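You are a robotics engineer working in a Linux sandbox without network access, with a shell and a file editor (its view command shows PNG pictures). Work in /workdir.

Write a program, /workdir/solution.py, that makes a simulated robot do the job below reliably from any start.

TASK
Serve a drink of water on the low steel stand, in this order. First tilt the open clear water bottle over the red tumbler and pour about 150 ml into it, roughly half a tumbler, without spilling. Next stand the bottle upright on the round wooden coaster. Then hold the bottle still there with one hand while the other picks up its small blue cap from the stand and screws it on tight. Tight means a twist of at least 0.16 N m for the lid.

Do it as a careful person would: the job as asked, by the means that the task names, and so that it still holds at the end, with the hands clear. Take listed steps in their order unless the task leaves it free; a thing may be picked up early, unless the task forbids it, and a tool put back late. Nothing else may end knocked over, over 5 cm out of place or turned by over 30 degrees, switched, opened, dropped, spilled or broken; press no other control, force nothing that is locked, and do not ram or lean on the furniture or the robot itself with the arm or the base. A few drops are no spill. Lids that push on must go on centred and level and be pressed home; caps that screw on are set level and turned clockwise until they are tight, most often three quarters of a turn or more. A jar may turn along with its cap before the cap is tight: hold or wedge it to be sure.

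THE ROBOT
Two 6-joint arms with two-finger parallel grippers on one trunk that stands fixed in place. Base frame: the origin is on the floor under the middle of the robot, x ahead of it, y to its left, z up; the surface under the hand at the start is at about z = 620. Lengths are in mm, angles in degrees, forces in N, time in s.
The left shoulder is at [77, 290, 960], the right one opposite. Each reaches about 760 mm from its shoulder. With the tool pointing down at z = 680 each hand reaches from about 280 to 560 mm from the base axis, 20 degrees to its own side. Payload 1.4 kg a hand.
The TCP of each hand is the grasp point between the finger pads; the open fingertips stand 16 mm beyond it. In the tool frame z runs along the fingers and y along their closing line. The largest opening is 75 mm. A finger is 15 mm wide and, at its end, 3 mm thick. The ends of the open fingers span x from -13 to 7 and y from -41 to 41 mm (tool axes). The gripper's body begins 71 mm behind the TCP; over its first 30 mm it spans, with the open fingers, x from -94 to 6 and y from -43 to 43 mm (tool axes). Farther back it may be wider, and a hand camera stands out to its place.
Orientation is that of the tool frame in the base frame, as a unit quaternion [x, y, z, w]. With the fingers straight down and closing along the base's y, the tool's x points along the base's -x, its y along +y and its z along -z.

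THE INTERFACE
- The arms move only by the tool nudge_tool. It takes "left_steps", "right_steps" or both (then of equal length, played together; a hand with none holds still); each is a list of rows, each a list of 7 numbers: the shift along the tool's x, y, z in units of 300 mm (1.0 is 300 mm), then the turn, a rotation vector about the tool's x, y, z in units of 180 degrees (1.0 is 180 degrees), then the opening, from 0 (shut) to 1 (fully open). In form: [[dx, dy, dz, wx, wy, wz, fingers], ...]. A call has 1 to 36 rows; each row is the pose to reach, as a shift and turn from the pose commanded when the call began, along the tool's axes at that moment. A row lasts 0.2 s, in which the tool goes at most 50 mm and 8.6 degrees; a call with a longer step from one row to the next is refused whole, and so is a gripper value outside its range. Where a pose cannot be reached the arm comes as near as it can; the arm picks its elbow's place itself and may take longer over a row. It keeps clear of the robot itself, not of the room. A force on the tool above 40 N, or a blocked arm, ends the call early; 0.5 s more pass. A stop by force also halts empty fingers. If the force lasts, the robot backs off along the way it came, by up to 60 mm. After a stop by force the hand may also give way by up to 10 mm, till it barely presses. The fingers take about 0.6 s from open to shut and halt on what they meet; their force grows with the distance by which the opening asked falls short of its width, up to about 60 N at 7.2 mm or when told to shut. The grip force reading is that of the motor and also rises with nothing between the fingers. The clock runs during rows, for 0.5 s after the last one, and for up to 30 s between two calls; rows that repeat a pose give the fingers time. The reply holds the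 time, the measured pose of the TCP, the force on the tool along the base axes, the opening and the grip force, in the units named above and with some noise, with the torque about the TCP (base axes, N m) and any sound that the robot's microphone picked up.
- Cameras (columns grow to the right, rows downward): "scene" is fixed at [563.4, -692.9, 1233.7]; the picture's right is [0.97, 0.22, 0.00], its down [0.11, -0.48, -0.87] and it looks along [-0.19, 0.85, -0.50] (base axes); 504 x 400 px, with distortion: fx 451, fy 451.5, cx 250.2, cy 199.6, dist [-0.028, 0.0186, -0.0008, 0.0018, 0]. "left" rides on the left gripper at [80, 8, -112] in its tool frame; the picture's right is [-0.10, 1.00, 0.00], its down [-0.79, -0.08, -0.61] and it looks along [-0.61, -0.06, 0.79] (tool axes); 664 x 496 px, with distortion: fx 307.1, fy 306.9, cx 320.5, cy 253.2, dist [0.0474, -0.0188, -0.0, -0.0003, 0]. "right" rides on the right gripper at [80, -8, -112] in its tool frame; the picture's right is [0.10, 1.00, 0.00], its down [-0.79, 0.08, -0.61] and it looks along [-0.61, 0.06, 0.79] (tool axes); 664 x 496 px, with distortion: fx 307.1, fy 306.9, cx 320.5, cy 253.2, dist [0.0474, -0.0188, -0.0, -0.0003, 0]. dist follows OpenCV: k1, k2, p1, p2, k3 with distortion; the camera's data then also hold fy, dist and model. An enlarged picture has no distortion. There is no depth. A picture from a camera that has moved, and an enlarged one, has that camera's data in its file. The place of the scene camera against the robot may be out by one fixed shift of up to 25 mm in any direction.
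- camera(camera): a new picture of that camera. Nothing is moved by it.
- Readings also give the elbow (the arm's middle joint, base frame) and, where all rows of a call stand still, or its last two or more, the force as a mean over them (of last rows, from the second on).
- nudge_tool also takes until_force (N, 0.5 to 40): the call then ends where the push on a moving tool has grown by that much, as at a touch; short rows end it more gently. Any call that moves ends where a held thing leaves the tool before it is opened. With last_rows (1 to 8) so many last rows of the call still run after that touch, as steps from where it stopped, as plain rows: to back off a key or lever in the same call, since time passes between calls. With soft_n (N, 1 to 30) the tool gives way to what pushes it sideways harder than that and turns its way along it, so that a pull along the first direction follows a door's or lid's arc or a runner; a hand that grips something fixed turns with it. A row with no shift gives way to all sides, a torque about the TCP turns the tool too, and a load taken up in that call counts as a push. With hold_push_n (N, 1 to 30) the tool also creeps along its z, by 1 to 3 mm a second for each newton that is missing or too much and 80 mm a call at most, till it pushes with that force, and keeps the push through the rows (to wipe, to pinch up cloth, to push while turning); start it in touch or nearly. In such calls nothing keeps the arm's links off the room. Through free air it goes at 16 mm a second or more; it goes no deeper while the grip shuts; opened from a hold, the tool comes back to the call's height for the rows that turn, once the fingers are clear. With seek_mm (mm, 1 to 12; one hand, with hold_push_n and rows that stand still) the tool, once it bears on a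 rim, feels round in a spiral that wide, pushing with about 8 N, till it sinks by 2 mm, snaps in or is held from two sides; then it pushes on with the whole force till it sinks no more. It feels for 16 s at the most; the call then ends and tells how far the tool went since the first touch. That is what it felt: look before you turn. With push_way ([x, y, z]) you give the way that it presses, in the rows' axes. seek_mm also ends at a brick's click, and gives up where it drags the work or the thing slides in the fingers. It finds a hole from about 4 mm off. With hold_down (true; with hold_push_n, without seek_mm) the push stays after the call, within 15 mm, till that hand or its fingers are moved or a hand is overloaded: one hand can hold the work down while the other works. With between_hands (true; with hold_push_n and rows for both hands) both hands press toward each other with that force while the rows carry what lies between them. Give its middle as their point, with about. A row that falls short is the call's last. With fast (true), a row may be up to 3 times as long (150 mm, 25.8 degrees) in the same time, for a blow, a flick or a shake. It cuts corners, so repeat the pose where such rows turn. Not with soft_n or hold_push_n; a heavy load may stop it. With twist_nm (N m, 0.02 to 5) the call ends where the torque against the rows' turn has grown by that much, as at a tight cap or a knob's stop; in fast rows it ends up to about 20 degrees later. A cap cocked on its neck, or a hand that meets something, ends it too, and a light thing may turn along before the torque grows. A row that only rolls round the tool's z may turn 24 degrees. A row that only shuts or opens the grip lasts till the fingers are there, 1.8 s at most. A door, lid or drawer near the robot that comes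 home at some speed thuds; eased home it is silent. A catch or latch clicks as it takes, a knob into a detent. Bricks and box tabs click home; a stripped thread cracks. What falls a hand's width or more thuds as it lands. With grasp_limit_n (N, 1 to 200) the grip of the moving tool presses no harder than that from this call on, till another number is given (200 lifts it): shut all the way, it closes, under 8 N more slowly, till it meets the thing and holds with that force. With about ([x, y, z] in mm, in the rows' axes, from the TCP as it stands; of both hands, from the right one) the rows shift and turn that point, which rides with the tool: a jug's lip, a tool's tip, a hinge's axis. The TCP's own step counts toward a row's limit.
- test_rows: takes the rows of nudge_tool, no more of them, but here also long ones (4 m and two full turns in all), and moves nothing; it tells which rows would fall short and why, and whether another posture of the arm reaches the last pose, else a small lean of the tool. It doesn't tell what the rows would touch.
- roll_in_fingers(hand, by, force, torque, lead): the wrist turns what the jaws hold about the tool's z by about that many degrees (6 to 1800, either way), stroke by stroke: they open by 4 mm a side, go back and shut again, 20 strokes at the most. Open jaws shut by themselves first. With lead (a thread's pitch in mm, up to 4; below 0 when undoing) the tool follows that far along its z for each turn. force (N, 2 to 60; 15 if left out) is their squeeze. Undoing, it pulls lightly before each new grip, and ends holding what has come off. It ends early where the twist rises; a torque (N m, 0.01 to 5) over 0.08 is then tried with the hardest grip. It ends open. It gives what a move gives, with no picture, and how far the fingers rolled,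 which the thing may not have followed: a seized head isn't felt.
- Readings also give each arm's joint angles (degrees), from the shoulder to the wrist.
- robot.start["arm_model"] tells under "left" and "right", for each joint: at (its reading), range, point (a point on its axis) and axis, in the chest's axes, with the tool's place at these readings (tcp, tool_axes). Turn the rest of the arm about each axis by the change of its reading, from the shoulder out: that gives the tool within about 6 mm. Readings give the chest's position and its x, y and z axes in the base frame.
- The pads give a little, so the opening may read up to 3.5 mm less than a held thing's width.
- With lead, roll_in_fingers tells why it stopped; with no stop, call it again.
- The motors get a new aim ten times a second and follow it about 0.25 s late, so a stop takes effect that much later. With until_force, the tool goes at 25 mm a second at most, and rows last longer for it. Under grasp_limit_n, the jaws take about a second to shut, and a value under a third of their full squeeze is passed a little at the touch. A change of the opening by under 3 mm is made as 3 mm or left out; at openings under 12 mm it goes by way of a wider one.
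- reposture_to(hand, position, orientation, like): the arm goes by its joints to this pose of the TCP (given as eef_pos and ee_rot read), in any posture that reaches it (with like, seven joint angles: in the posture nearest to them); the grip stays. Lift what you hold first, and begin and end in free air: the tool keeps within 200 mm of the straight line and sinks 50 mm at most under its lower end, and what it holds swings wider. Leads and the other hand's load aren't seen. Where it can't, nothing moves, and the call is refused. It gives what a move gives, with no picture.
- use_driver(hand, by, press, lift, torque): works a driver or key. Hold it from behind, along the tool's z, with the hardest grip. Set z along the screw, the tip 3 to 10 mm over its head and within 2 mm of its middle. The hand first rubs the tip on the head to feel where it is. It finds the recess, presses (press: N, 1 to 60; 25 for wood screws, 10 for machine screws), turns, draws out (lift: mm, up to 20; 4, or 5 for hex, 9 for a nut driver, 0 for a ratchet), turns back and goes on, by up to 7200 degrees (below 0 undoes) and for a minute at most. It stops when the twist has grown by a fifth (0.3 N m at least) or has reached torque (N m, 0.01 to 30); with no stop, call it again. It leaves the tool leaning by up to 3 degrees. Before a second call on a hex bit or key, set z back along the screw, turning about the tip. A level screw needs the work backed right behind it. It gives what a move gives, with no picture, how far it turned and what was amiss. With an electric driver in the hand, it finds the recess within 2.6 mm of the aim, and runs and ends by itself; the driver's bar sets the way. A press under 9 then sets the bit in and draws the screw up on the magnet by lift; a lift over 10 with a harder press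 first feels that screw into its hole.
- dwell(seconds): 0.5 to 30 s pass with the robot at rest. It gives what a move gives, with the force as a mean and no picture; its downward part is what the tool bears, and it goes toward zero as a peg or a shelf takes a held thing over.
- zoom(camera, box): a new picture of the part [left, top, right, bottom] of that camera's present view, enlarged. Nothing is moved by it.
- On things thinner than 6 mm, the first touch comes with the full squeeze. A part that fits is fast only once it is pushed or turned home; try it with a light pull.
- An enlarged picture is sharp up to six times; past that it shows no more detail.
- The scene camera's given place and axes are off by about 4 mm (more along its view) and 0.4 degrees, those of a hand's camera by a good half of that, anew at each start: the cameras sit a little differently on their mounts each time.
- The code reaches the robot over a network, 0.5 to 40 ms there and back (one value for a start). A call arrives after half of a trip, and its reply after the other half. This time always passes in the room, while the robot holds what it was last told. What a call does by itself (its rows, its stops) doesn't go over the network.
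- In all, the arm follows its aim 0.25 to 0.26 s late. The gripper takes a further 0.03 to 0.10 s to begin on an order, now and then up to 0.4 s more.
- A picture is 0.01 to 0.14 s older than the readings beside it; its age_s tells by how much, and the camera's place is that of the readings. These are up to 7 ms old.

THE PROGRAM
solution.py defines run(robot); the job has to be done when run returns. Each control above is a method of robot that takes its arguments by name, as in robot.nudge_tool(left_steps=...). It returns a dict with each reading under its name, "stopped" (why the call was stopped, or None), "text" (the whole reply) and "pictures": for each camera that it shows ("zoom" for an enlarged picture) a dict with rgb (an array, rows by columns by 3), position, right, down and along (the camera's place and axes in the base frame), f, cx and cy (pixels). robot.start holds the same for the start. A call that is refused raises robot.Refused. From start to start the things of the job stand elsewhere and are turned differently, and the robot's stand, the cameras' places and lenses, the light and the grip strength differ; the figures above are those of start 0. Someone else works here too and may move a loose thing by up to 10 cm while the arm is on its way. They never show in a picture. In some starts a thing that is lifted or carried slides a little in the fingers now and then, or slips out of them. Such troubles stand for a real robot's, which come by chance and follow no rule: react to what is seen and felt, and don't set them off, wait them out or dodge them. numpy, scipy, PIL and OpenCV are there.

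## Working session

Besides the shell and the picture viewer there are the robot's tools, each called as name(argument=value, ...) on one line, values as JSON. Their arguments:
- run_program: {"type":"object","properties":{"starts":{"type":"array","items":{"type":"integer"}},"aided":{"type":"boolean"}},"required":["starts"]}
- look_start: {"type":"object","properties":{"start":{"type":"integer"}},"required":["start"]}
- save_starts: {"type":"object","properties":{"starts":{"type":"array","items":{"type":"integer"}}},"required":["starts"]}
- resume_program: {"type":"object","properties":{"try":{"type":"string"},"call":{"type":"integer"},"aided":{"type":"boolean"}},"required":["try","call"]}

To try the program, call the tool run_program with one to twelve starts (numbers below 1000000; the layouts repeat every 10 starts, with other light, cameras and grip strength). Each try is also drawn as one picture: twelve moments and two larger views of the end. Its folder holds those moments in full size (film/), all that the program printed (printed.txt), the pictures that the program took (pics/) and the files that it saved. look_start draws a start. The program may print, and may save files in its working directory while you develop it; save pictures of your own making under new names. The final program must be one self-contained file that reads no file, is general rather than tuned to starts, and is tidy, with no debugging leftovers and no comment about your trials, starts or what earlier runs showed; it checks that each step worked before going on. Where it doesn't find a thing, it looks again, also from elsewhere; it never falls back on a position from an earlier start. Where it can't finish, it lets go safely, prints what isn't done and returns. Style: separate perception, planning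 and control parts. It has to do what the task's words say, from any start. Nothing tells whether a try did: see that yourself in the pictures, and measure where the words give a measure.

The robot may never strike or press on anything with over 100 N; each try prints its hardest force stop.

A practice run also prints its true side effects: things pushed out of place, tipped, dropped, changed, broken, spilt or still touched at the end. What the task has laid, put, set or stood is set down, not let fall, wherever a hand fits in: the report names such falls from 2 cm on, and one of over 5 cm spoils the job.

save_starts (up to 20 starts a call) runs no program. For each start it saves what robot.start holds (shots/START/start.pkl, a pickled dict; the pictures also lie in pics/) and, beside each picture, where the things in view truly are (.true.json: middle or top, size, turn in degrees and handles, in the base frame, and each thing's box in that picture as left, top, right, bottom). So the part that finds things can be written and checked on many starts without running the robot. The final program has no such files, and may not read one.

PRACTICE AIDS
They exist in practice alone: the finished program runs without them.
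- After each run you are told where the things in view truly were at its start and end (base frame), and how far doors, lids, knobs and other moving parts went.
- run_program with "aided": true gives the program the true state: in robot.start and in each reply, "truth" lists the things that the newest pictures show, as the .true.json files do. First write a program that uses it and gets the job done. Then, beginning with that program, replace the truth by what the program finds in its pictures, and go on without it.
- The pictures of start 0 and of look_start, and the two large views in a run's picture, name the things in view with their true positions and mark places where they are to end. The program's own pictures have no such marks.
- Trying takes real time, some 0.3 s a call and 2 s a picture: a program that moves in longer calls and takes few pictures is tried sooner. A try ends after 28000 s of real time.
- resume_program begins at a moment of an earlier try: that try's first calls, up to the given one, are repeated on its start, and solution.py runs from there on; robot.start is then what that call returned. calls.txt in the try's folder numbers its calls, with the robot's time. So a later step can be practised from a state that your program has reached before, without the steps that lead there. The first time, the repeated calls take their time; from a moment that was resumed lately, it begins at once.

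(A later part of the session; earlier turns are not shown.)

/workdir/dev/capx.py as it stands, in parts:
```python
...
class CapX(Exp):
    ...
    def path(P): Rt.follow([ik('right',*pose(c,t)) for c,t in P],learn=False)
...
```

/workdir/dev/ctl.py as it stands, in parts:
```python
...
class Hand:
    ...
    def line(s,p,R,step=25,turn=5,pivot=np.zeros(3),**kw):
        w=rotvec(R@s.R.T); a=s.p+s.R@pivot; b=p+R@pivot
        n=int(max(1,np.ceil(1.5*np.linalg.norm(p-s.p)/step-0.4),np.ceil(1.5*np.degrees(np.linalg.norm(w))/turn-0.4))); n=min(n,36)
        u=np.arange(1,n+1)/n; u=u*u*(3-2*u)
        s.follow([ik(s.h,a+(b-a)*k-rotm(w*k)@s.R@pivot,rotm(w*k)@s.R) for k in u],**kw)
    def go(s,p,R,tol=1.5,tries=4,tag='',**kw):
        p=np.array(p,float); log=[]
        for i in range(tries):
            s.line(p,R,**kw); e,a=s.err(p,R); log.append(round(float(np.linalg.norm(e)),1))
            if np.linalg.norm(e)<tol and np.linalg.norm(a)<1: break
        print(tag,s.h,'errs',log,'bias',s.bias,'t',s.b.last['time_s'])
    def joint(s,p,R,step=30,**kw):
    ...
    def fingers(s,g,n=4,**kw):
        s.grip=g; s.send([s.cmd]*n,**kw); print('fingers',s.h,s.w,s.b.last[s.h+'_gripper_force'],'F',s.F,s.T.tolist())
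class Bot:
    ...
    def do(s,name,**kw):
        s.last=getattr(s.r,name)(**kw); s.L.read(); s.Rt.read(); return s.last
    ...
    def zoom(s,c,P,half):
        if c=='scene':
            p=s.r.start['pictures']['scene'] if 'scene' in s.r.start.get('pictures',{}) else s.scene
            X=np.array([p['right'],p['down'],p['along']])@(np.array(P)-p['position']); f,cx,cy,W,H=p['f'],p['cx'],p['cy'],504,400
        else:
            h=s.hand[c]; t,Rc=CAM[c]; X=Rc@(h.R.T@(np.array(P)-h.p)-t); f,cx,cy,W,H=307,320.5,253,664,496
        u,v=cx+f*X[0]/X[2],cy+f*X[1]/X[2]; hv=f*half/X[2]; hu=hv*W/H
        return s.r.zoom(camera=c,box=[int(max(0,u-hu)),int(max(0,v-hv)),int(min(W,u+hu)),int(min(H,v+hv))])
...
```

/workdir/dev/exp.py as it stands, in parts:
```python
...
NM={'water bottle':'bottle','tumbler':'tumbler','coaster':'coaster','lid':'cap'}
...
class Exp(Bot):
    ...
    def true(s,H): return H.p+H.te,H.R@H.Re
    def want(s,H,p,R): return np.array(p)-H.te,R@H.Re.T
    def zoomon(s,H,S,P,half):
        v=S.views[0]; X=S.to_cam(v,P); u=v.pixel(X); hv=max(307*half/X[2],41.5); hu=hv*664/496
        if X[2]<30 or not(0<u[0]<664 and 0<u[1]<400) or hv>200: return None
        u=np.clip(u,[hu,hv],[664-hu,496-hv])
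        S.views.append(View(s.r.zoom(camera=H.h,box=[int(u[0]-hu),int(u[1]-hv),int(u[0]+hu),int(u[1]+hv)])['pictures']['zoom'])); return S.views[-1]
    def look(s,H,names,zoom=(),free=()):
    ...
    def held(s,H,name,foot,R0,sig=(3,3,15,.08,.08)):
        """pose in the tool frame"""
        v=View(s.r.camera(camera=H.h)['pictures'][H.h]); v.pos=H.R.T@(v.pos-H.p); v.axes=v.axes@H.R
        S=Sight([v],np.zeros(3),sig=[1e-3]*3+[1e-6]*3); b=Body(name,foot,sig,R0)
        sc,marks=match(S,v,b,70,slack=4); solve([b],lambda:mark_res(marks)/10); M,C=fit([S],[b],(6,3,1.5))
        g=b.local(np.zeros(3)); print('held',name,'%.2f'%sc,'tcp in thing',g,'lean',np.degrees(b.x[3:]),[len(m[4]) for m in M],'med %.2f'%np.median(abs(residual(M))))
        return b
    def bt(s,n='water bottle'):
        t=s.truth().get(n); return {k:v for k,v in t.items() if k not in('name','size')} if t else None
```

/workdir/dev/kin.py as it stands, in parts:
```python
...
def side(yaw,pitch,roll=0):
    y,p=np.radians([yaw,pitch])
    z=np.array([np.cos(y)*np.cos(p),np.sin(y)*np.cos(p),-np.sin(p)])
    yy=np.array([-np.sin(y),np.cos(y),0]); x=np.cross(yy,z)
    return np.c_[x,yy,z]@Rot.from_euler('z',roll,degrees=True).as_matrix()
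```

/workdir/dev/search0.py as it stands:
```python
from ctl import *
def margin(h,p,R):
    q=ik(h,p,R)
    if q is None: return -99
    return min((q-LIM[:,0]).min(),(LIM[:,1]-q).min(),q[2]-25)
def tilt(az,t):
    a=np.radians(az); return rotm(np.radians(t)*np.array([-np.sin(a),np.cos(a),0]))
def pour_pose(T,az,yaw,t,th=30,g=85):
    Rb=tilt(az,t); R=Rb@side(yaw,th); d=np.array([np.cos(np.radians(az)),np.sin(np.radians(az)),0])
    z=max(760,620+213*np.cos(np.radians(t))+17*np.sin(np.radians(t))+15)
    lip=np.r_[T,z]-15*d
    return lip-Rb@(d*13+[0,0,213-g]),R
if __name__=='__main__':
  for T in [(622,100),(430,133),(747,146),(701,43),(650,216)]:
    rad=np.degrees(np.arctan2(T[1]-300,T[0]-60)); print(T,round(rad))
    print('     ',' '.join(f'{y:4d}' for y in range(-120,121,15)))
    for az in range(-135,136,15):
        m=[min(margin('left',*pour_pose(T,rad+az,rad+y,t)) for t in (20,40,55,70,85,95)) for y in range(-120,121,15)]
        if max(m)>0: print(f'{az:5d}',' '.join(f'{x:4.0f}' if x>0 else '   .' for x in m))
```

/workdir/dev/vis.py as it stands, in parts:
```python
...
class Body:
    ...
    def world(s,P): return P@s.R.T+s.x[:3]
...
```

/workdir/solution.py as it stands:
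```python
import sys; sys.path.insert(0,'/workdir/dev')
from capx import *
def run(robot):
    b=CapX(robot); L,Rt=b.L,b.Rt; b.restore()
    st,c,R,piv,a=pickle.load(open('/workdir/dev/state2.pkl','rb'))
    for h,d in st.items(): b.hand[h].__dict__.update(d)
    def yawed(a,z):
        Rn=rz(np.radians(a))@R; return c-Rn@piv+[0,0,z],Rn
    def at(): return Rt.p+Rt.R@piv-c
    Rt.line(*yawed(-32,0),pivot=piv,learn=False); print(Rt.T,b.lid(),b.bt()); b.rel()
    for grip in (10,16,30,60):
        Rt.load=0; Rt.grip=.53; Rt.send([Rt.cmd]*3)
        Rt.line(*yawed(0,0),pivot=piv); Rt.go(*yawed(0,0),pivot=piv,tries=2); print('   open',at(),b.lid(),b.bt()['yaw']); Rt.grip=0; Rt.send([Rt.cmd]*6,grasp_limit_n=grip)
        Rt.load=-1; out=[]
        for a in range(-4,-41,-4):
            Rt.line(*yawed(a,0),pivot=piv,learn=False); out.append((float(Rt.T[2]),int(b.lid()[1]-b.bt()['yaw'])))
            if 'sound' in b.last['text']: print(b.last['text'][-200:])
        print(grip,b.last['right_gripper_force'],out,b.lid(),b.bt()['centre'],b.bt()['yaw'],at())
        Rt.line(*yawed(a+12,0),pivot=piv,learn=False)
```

resume_program(try="025_start10", call=123, aided=true)

```text
start 10: the program crashed; ended at 147 s after 2 calls; force stops 0; side effects: water bottle is still touched; water bottle/cap is still touched; picture: runs/026_start10/film.png
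truly, at the start (base frame, mm): water bottle middle [407.0, 92.0, 726.0], turned -17.0 degrees; tumbler middle [622.0, 100.0, 678.0], turned -149.0 degrees; coaster middle [440.0, -56.0, 622.0], turned -19.0 degrees; lid middle [500.0, -220.0, 626.0], turned 0.0 degrees
truly, at the end (base frame, mm): water bottle middle [441.0, -54.0, 732.0], turned -32.0 degrees; tumbler middle [622.0, 100.0, 678.0], turned -149.0 degrees; coaster middle [440.0, -55.0, 622.0], turned -20.0 degrees; lid middle [441.0, -54.0, 835.0], turned 126.0 degrees
[-0.3  0.1 -0.3] ([441.0, -54.0, 835.0], 126.0, 0, [828.0, 842.0]) {'centre': [441.0, -54.0, 732.0], 'yaw': -32.0, 'tilt': 0, 'foot_top_z': [625.0, 838.0]}
Traceback (most recent call last):
  File "solution.py", line 10, in run
    Rt.line(*yawed(-32,0),pivot=piv,learn=False); print(Rt.T,b.lid(),b.bt()); b.rel()
                                                                              ~~~~~^^
  File "/workdir/dev/capx.py", line 15, in rel
    sc,marks=match(S,v,o,90); solve([o],lambda:mark_res(marks)/10); M,C=fit([S],[o],(3,1.5,.7))
                                                                        ~~~^^^^^^^^^^^^^^^^^^^^
  File "/workdir/dev/vis.py", line 102, in fit
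    M=gather(sights,bodies,reach); C=solve(sights+bodies,lambda:residual(M))
                                     ~~~~~^^^^^^^^^^^^^^^^^^^^^^^^^^^^^^^^^^
  File "/workdir/dev/vis.py", line 76, in solve
    r=f(); cols=[]
  File "/workdir/dev/vis.py", line 75, in f
    def f(): return res()
                    ~~~^^
  File "/workdir/dev/vis.py", line 102, in <lambda>
    M=gather(sights,bodies,reach); C=solve(sights+bodies,lambda:residual(M))
                                                                ~~~~~~~~^^^
  File "/workdir/dev/vis.py", line 99, in residual
    def residual(M): return np.concatenate([((s.project(v,b.world(P))-hit)*N).sum(1)/sg for s,v,b,j,P,hit,N,sg in M])
                            ~~~~~~~~~~~~~~^^^^^^^^^^^^^^^^^^^^^^^^^^^^^^^^^^^^^^^^^^^^^^^^^^^^^^^^^^^^^^^^^^^^^^^^^^^
ValueError: need at least one array to concatenate
```

```bash
cd /workdir; sed -i 's/b.lid(),b.bt()); b.rel()/b.lid(),b.bt())/' solution.py; tail -2 runs/025_start10/calls.txt
```

```text
122 146.4 s nudge_tool
123 146.5 s zoom
```

resume_program(try="025_start10", call=123, aided=true)

```text
start 10: the program ran to its end; ended at 224 s after 62 calls; force stops 0; side effects: water bottle is still touched; picture: runs/027_start10/film.png
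truly, at the start (base frame, mm): water bottle middle [407.0, 92.0, 726.0], turned -17.0 degrees; tumbler middle [622.0, 100.0, 678.0], turned -149.0 degrees; coaster middle [440.0, -56.0, 622.0], turned -19.0 degrees; lid middle [500.0, -220.0, 626.0], turned 0.0 degrees
truly, at the end (base frame, mm): water bottle middle [432.0, -54.0, 732.0], turned -41.0 degrees; tumbler middle [622.0, 100.0, 678.0], turned -149.0 degrees; coaster middle [436.0, -56.0, 622.0], turned -19.0 degrees; lid middle [432.0, -49.0, 836.0], turned 117.0 degrees
[-0.2  0.1 -0.3] ([441.0, -54.0, 835.0], 126.0, 0, [828.0, 842.0]) {'centre': [441.0, -54.0, 731.0], 'yaw': -32.0, 'tilt': 0, 'foot_top_z': [625.0, 838.0]}
 right errs [0.3] bias [ 0.  -0.1 -0.  -0.1 -0.1 -0.1] t 151.8
   open [-0.2 -0.2  0.2] ([441.0, -54.0, 835.0], 126.0, 0, [828.0, 842.0]) -32.0
10 7.6 [(0.3, 157), (0.43, 157), (0.5, 157), (0.41, 156), (0.33, 156), (0.34, 156), (0.39, 156), (0.24, 157), (0.25, 157), (0.18, 157)] ([438.0, -54.0, 835.0], 124.0, 0, [828.0, 842.0]) [439.0, -54.0, 732.0] -33.0 [3.1 4.1 1.6]
 right errs [0.7] bias [-0.1 -0.1 -0.3  0.5 -0.2 -0.3] t 170.1
   open [0.4 0.6 0.1] ([439.0, -54.0, 835.0], 125.0, 0, [828.0, 841.0]) -32.0
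16 15.7 [(0.44, 156), (0.48, 156), (0.52, 157), (0.47, 156), (0.43, 156), (0.38, 156), (0.48, 156), (0.5, 156), (0.29, 156), (0.44, 156)] ([436.0, -54.0, 835.0], 123.0, 0, [828.0, 842.0]) [437.0, -55.0, 732.0] -33.0 [0.9 3.7 0.5]
 right errs [1.5, 0.5] bias [-0.1 -0.1 -0.2 -0.2  0.2  0.1] t 188.2
   open [ 0.4 -0.3  0.1] ([438.0, -54.0, 835.0], 125.0, 0, [829.0, 842.0]) -33.0
STOP stopped in row 2 (right hand): the held thing left the tool; the commanded pose is now the measured one
30 46.2 [(0.38, 157), (0.86, 156), (0.76, 156), (0.88, 156), (0.55, 156), (0.66, 156), (0.36, 156), (0.25, 157), (0.32, 156), (0.0, 157)] ([436.0, -55.0, 835.0], 123.0, 0, [828.0, 842.0]) [436.0, -55.0, 732.0] -34.0 [11.   6.   7.4]
 right errs [0.8] bias [-0.2 -0.1 -0.2 -0.6 -0.1 -0.2] t 209.1
   open [-0.8 -0.4  0.1] ([436.0, -55.0, 835.0], 123.0, 0, [829.0, 842.0]) -34.0
60 59.9 [(0.62, 156), (0.98, 156), (1.27, 155), (1.18, 156), (1.44, 155), (1.56, 156), (1.58, 155), (1.21, 156), (0.87, 157), (0.59, 157)] ([431.0, -47.0, 836.0], 115.0, 3, [828.0, 844.0]) [430.0, -53.0, 733.0] -42.0 [-0.8 10.9  2.6]
STOP stopped in row 3 (right hand): the held thing left the tool; the commanded pose is now the measured one
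```

```bash
cd /workdir; python3 - <<'E'
from PIL import Image
import numpy as np,cv2
P='runs/012_start10/pics/'
L=lambda k: cv2.GaussianBlur(np.array(Image.open(P+f'{k:03d}_zoom.png').convert('RGB'))[::-1,::-1,].astype(np.float32),(0,0),1)[:,190:500]
ks=(60,64,69,74,78,89); ims=[L(k) for k in ks]
a=np.hstack([np.clip((i[...,0]-110)*5,0,255) for i in ims]); b=np.hstack([np.clip(128+(i-ims[0])[...,0]*8,0,255) for i in ims]); c=np.hstack([np.clip(128+(i-ims[0])[...,1]*14,0,255) for i in ims])
Image.fromarray(np.vstack([a,b,c[200:]]).astype(np.uint8)).save('/tmp/m.png')
E
```

```text
(no output)
```

View /tmp/m.png

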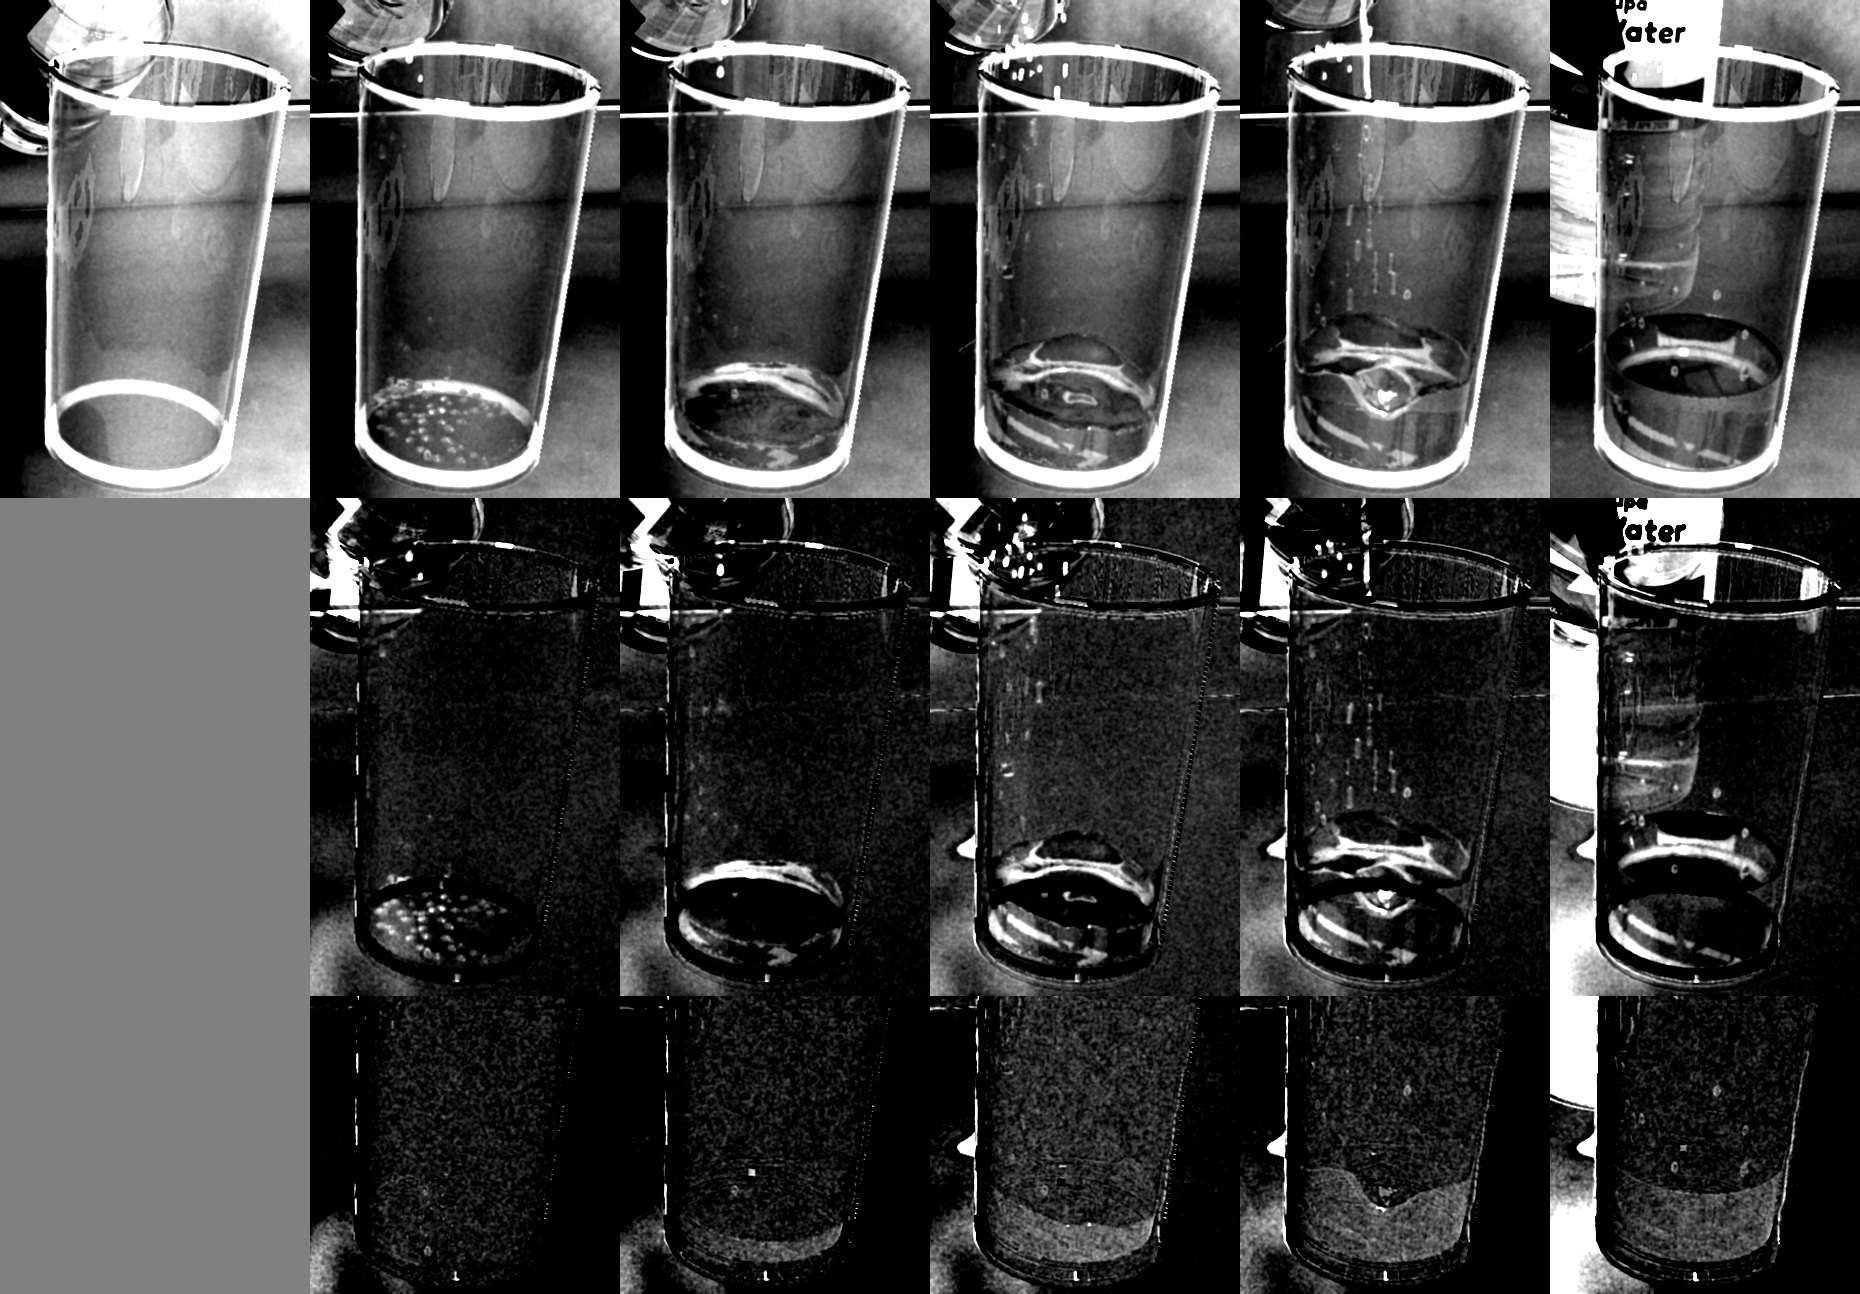

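```bash
cd /workdir; cat > solution.py <<'E'
import sys; sys.path.insert(0,'/workdir/dev')
from exp import *
def run(robot):
    b=Exp(robot); L,Rt=b.L,b.Rt; B=b.pos['bottle']; U=b.pos['tumbler']; N=list(NM.values())
    yaw=np.degrees(np.arctan2(B[1]-300,B[0]-60))-45; th=18
    R=side(yaw,th); G=B+[0,0,105]-side(yaw,0)[:,2]*3
    L.joint(G-R[:,2]*75+[0,0,60],side(yaw,35),tries=1); b.look(L,N,N)
    L.go(*b.want(L,G-R[:,2]*55,side(yaw,25))); b.look(L,N,['bottle'])
    L.go(*b.want(L,G-R[:,2]*25,R)); b.look(L,N)
    L.go(*b.want(L,G,R),tries=2)
    p,Rr=b.true(L); foot,R0=Rr.T@(B-p),Rr.T@side(yaw,90)@ry(np.pi)
    L.fingers(0,n=6,grasp_limit_n=60); hb=b.held(L,'bottle',foot,R0)
    p0,R1=L.p.copy(),L.R.copy(); L.com=hb.world(np.array([0,0,88.]))
    for k in (2.5,5):
        L.load=k; L.line(p0+[0,0,1],R1,learn=False)
    L.go(p0+[0,0,20],R1,step=8,tries=1); print(b.bt())
    L.go(p0+[0,0,60],R1,step=15,tries=1); print(b.bt()); hb=b.held(L,'bottle',foot,R0)
    rad=np.degrees(np.arctan2(U[1]-300,U[0]-60)); az=rad-70; spin=rad-25
    d=np.array([np.cos(np.radians(az)),np.sin(np.radians(az)),0])
    def pose(t,back=0):
        Rb=tilt(az,t); Rw=Rb@side(spin,90)@ry(np.pi)
        z=max(770,680+213*np.cos(np.radians(t))+19*np.sin(np.radians(t)))
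        lip=np.r_[U[:2]-[back,0],z]-d*np.interp(t,[0,50,90],[80,0,0]); ft=lip-Rb@(d*12+[0,0,213])
        Rh=Rw@hb.R.T; return b.want(L,ft-Rh@hb.x[:3],Rh)
    L.go(*pose(0,90),step=20,tries=1); L.go(*pose(0),step=20,tries=1); print(b.bt())
    Rt.joint([500,60,800],side(15,42),tries=1); SR,_,_=b.look(Rt,['tumbler'],['tumbler'])
    for t in (15,30,40,50,56): L.go(*pose(t),step=15,tries=1)
    def shot(t): b.zoomon(Rt,SR,U+[0,0,90],105); print(t,b.last['time_s'],b.bt())
    for t in (60,64,67,70,73,76,79,82):
        L.line(*pose(t),step=6,turn=.6); shot(t)
    for k in (1,1,2,2,3,4,6,8): b.do('dwell',seconds=k); shot(t)
    L.line(*pose(83),step=6,turn=.6); shot(83)
    for k in (2,3): b.do('dwell',seconds=k); shot(t)
    L.line(*pose(72),step=10,turn=4); shot(72)
    for k in (1,2,3,4): b.do('dwell',seconds=k); shot(t)
    for t in (60,45,30,15,0): L.line(*pose(t),step=15)
    shot(0); robot.camera(camera='left'); b.zoomon(Rt,SR,np.array(b.bt()['centre'])+[0,0,20],100)
E
```

```text
(no output)
```

run_program(starts=[10], aided=true)

```text
start 10: the program crashed; ended at 50 s after 50 calls; force stops 0; side effects: water bottle tipped; water bottle is still touched; picture: runs/028_start10/film.png
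truly, at the start (base frame, mm): water bottle middle [407.0, 92.0, 726.0], turned -17.0 degrees; tumbler middle [622.0, 100.0, 678.0], turned -149.0 degrees; coaster middle [440.0, -56.0, 622.0], turned -19.0 degrees; lid middle [500.0, -220.0, 626.0], turned 0.0 degrees
truly, at the end (base frame, mm): water bottle middle [622.0, 170.0, 758.0], turned 4.0 degrees; tumbler middle [622.0, 100.0, 678.0], turned -149.0 degrees; coaster middle [440.0, -56.0, 622.0], turned -19.0 degrees; lid middle [500.0, -220.0, 626.0], turned 0.0 degrees
ias [-0.1  0.3 -0.3  0.3 -0.6  0.4] t 23.4
{'centre': [614.0, 190.0, 783.0], 'yaw': 11.0, 'tilt': 0, 'foot_top_z': [676.0, 890.0]}
 right errs [1.6] bias [ 0.   0.  -0.2  0.   0.4  0. ] t 27.6
look right [87.5] te [ 0.5 -0.1 -0.2] re [ 0.6  0.1 -0.4] med 0.13
 left errs [3.4] bias [-0.  -0.1 -0.2  0.5 -0.2  0.2] t 29.3
 left errs [2.2] bias [ 0.1 -0.2 -0.3  0.4  0.1  0.1] t 30.8
 left errs [7.0] bias [ 0.1  0.2 -0.3  0.7  0.2  0. ] t 32.0
 left errs [2.9] bias [ 0.1  0.2 -0.4  0.4  0.3 -0.2] t 33.1
 left errs [0.8] bias [ 0.1  0.2 -0.3  0.1  0.3 -0.2] t 34.1
60 36.7 {'centre': [614.0, 196.0, 756.0], 'yaw': 4.0, 'tilt': 60, 'foot_top_z': [670.0, 841.0]}
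64 38.9 {'centre': [616.0, 196.0, 756.0], 'yaw': 4.0, 'tilt': 60, 'foot_top_z': [671.0, 841.0]}
67 39.6 {'centre': [616.0, 196.0, 756.0], 'yaw': 4.0, 'tilt': 60, 'foot_top_z': [671.0, 841.0]}
70 41.6 {'centre': [616.0, 196.0, 756.0], 'yaw': 4.0, 'tilt': 60, 'foot_top_z': [671.0, 841.0]}
73 44.2 {'centre': [616.0, 197.0, 756.0], 'yaw': 4.0, 'tilt': 61, 'foot_top_z': [672.0, 840.0]}
76 46.9 {'centre': [617.0, 186.0, 755.0], 'yaw': 4.0, 'tilt': 57, 'foot_top_z': [666.0, 844.0]}
79 49.9 {'centre': [622.0, 170.0, 758.0], 'yaw': 4.0, 'tilt': 52, 'foot_top_z': [662.0, 853.0]}
Traceback (most recent call last):
  File "solution.py", line 30, in run
    L.line(*pose(t),step=6,turn=.6); shot(t)
    ~~~~~~^^^^^^^^^^^^^^^^^^^^^^^^^
  File "/workdir/dev/ctl.py", line 48, in line
    s.follow([ik(s.h,a+(b-a)*k-rotm(w*k)@s.R@pivot,rotm(w*k)@s.R) for k in u],**kw)
    ~~~~~~~~^^^^^^^^^^^^^^^^^^^^^^^^^^^^^^^^^^^^^^^^^^^^^^^^^^^^^^^^^^^^^^^^^^^^^^^
  File "/workdir/dev/ctl.py", line 39, in follow
    s.send(cmds,**kw)
    ~~~~~~^^^^^^^^^^^
  File "/workdir/dev/ctl.py", line 28, in send
    s.b.do('nudge_tool',**{s.h+'_steps':rows},**kw); s.cmd=np.array(cmds[-1])
    ~~~~~~^^^^^^^^^^^^^^^^^^^^^^^^^^^^^^^^^^^^^^^^^
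  File "/workdir/dev/ctl.py", line 72, in do
    s.last=getattr(s.r,name)(**kw); s.L.read(); s.Rt.read(); return s.last
           ~~~~~~~~~~~~~~~~~^^^^^^
Refused: row 1 steps farther than a row can; nothing moved
```

```bash
cd /workdir; D=$(ls -d runs/* | tail -1); grep -v errs $D/printed.txt | tail -27 | head -12 | cut -c1-200;  python3 - <<E
import sys,glob; sys.path.insert(0,'dev')
from PIL import Image
import numpy as np
fs=sorted(glob.glob('$D/pics/*zoom.png'))[-26:-2]
ims=[np.array(Image.open(f).convert('RGB'))[::-1,::-1][:,200:450] for f in fs]
Image.fromarray(np.vstack([np.hstack(ims[i:i+8]) for i in (0,8,16)])).save('/tmp/m.png')
E
```

```text
79 49.9 {'centre': [622.0, 170.0, 758.0], 'yaw': 4.0, 'tilt': 52, 'foot_top_z': [662.0, 853.0]}
Traceback (most recent call last):
  File "solution.py", line 30, in run
    L.line(*pose(t),step=6,turn=.6); shot(t)
    ~~~~~~^^^^^^^^^^^^^^^^^^^^^^^^^
  File "/workdir/dev/ctl.py", line 48, in line
    s.follow([ik(s.h,a+(b-a)*k-rotm(w*k)@s.R@pivot,rotm(w*k)@s.R) for k in u],**kw)
  File "<stdin>", line 6, in <module>
ValueError: need at least one array to concatenate
```

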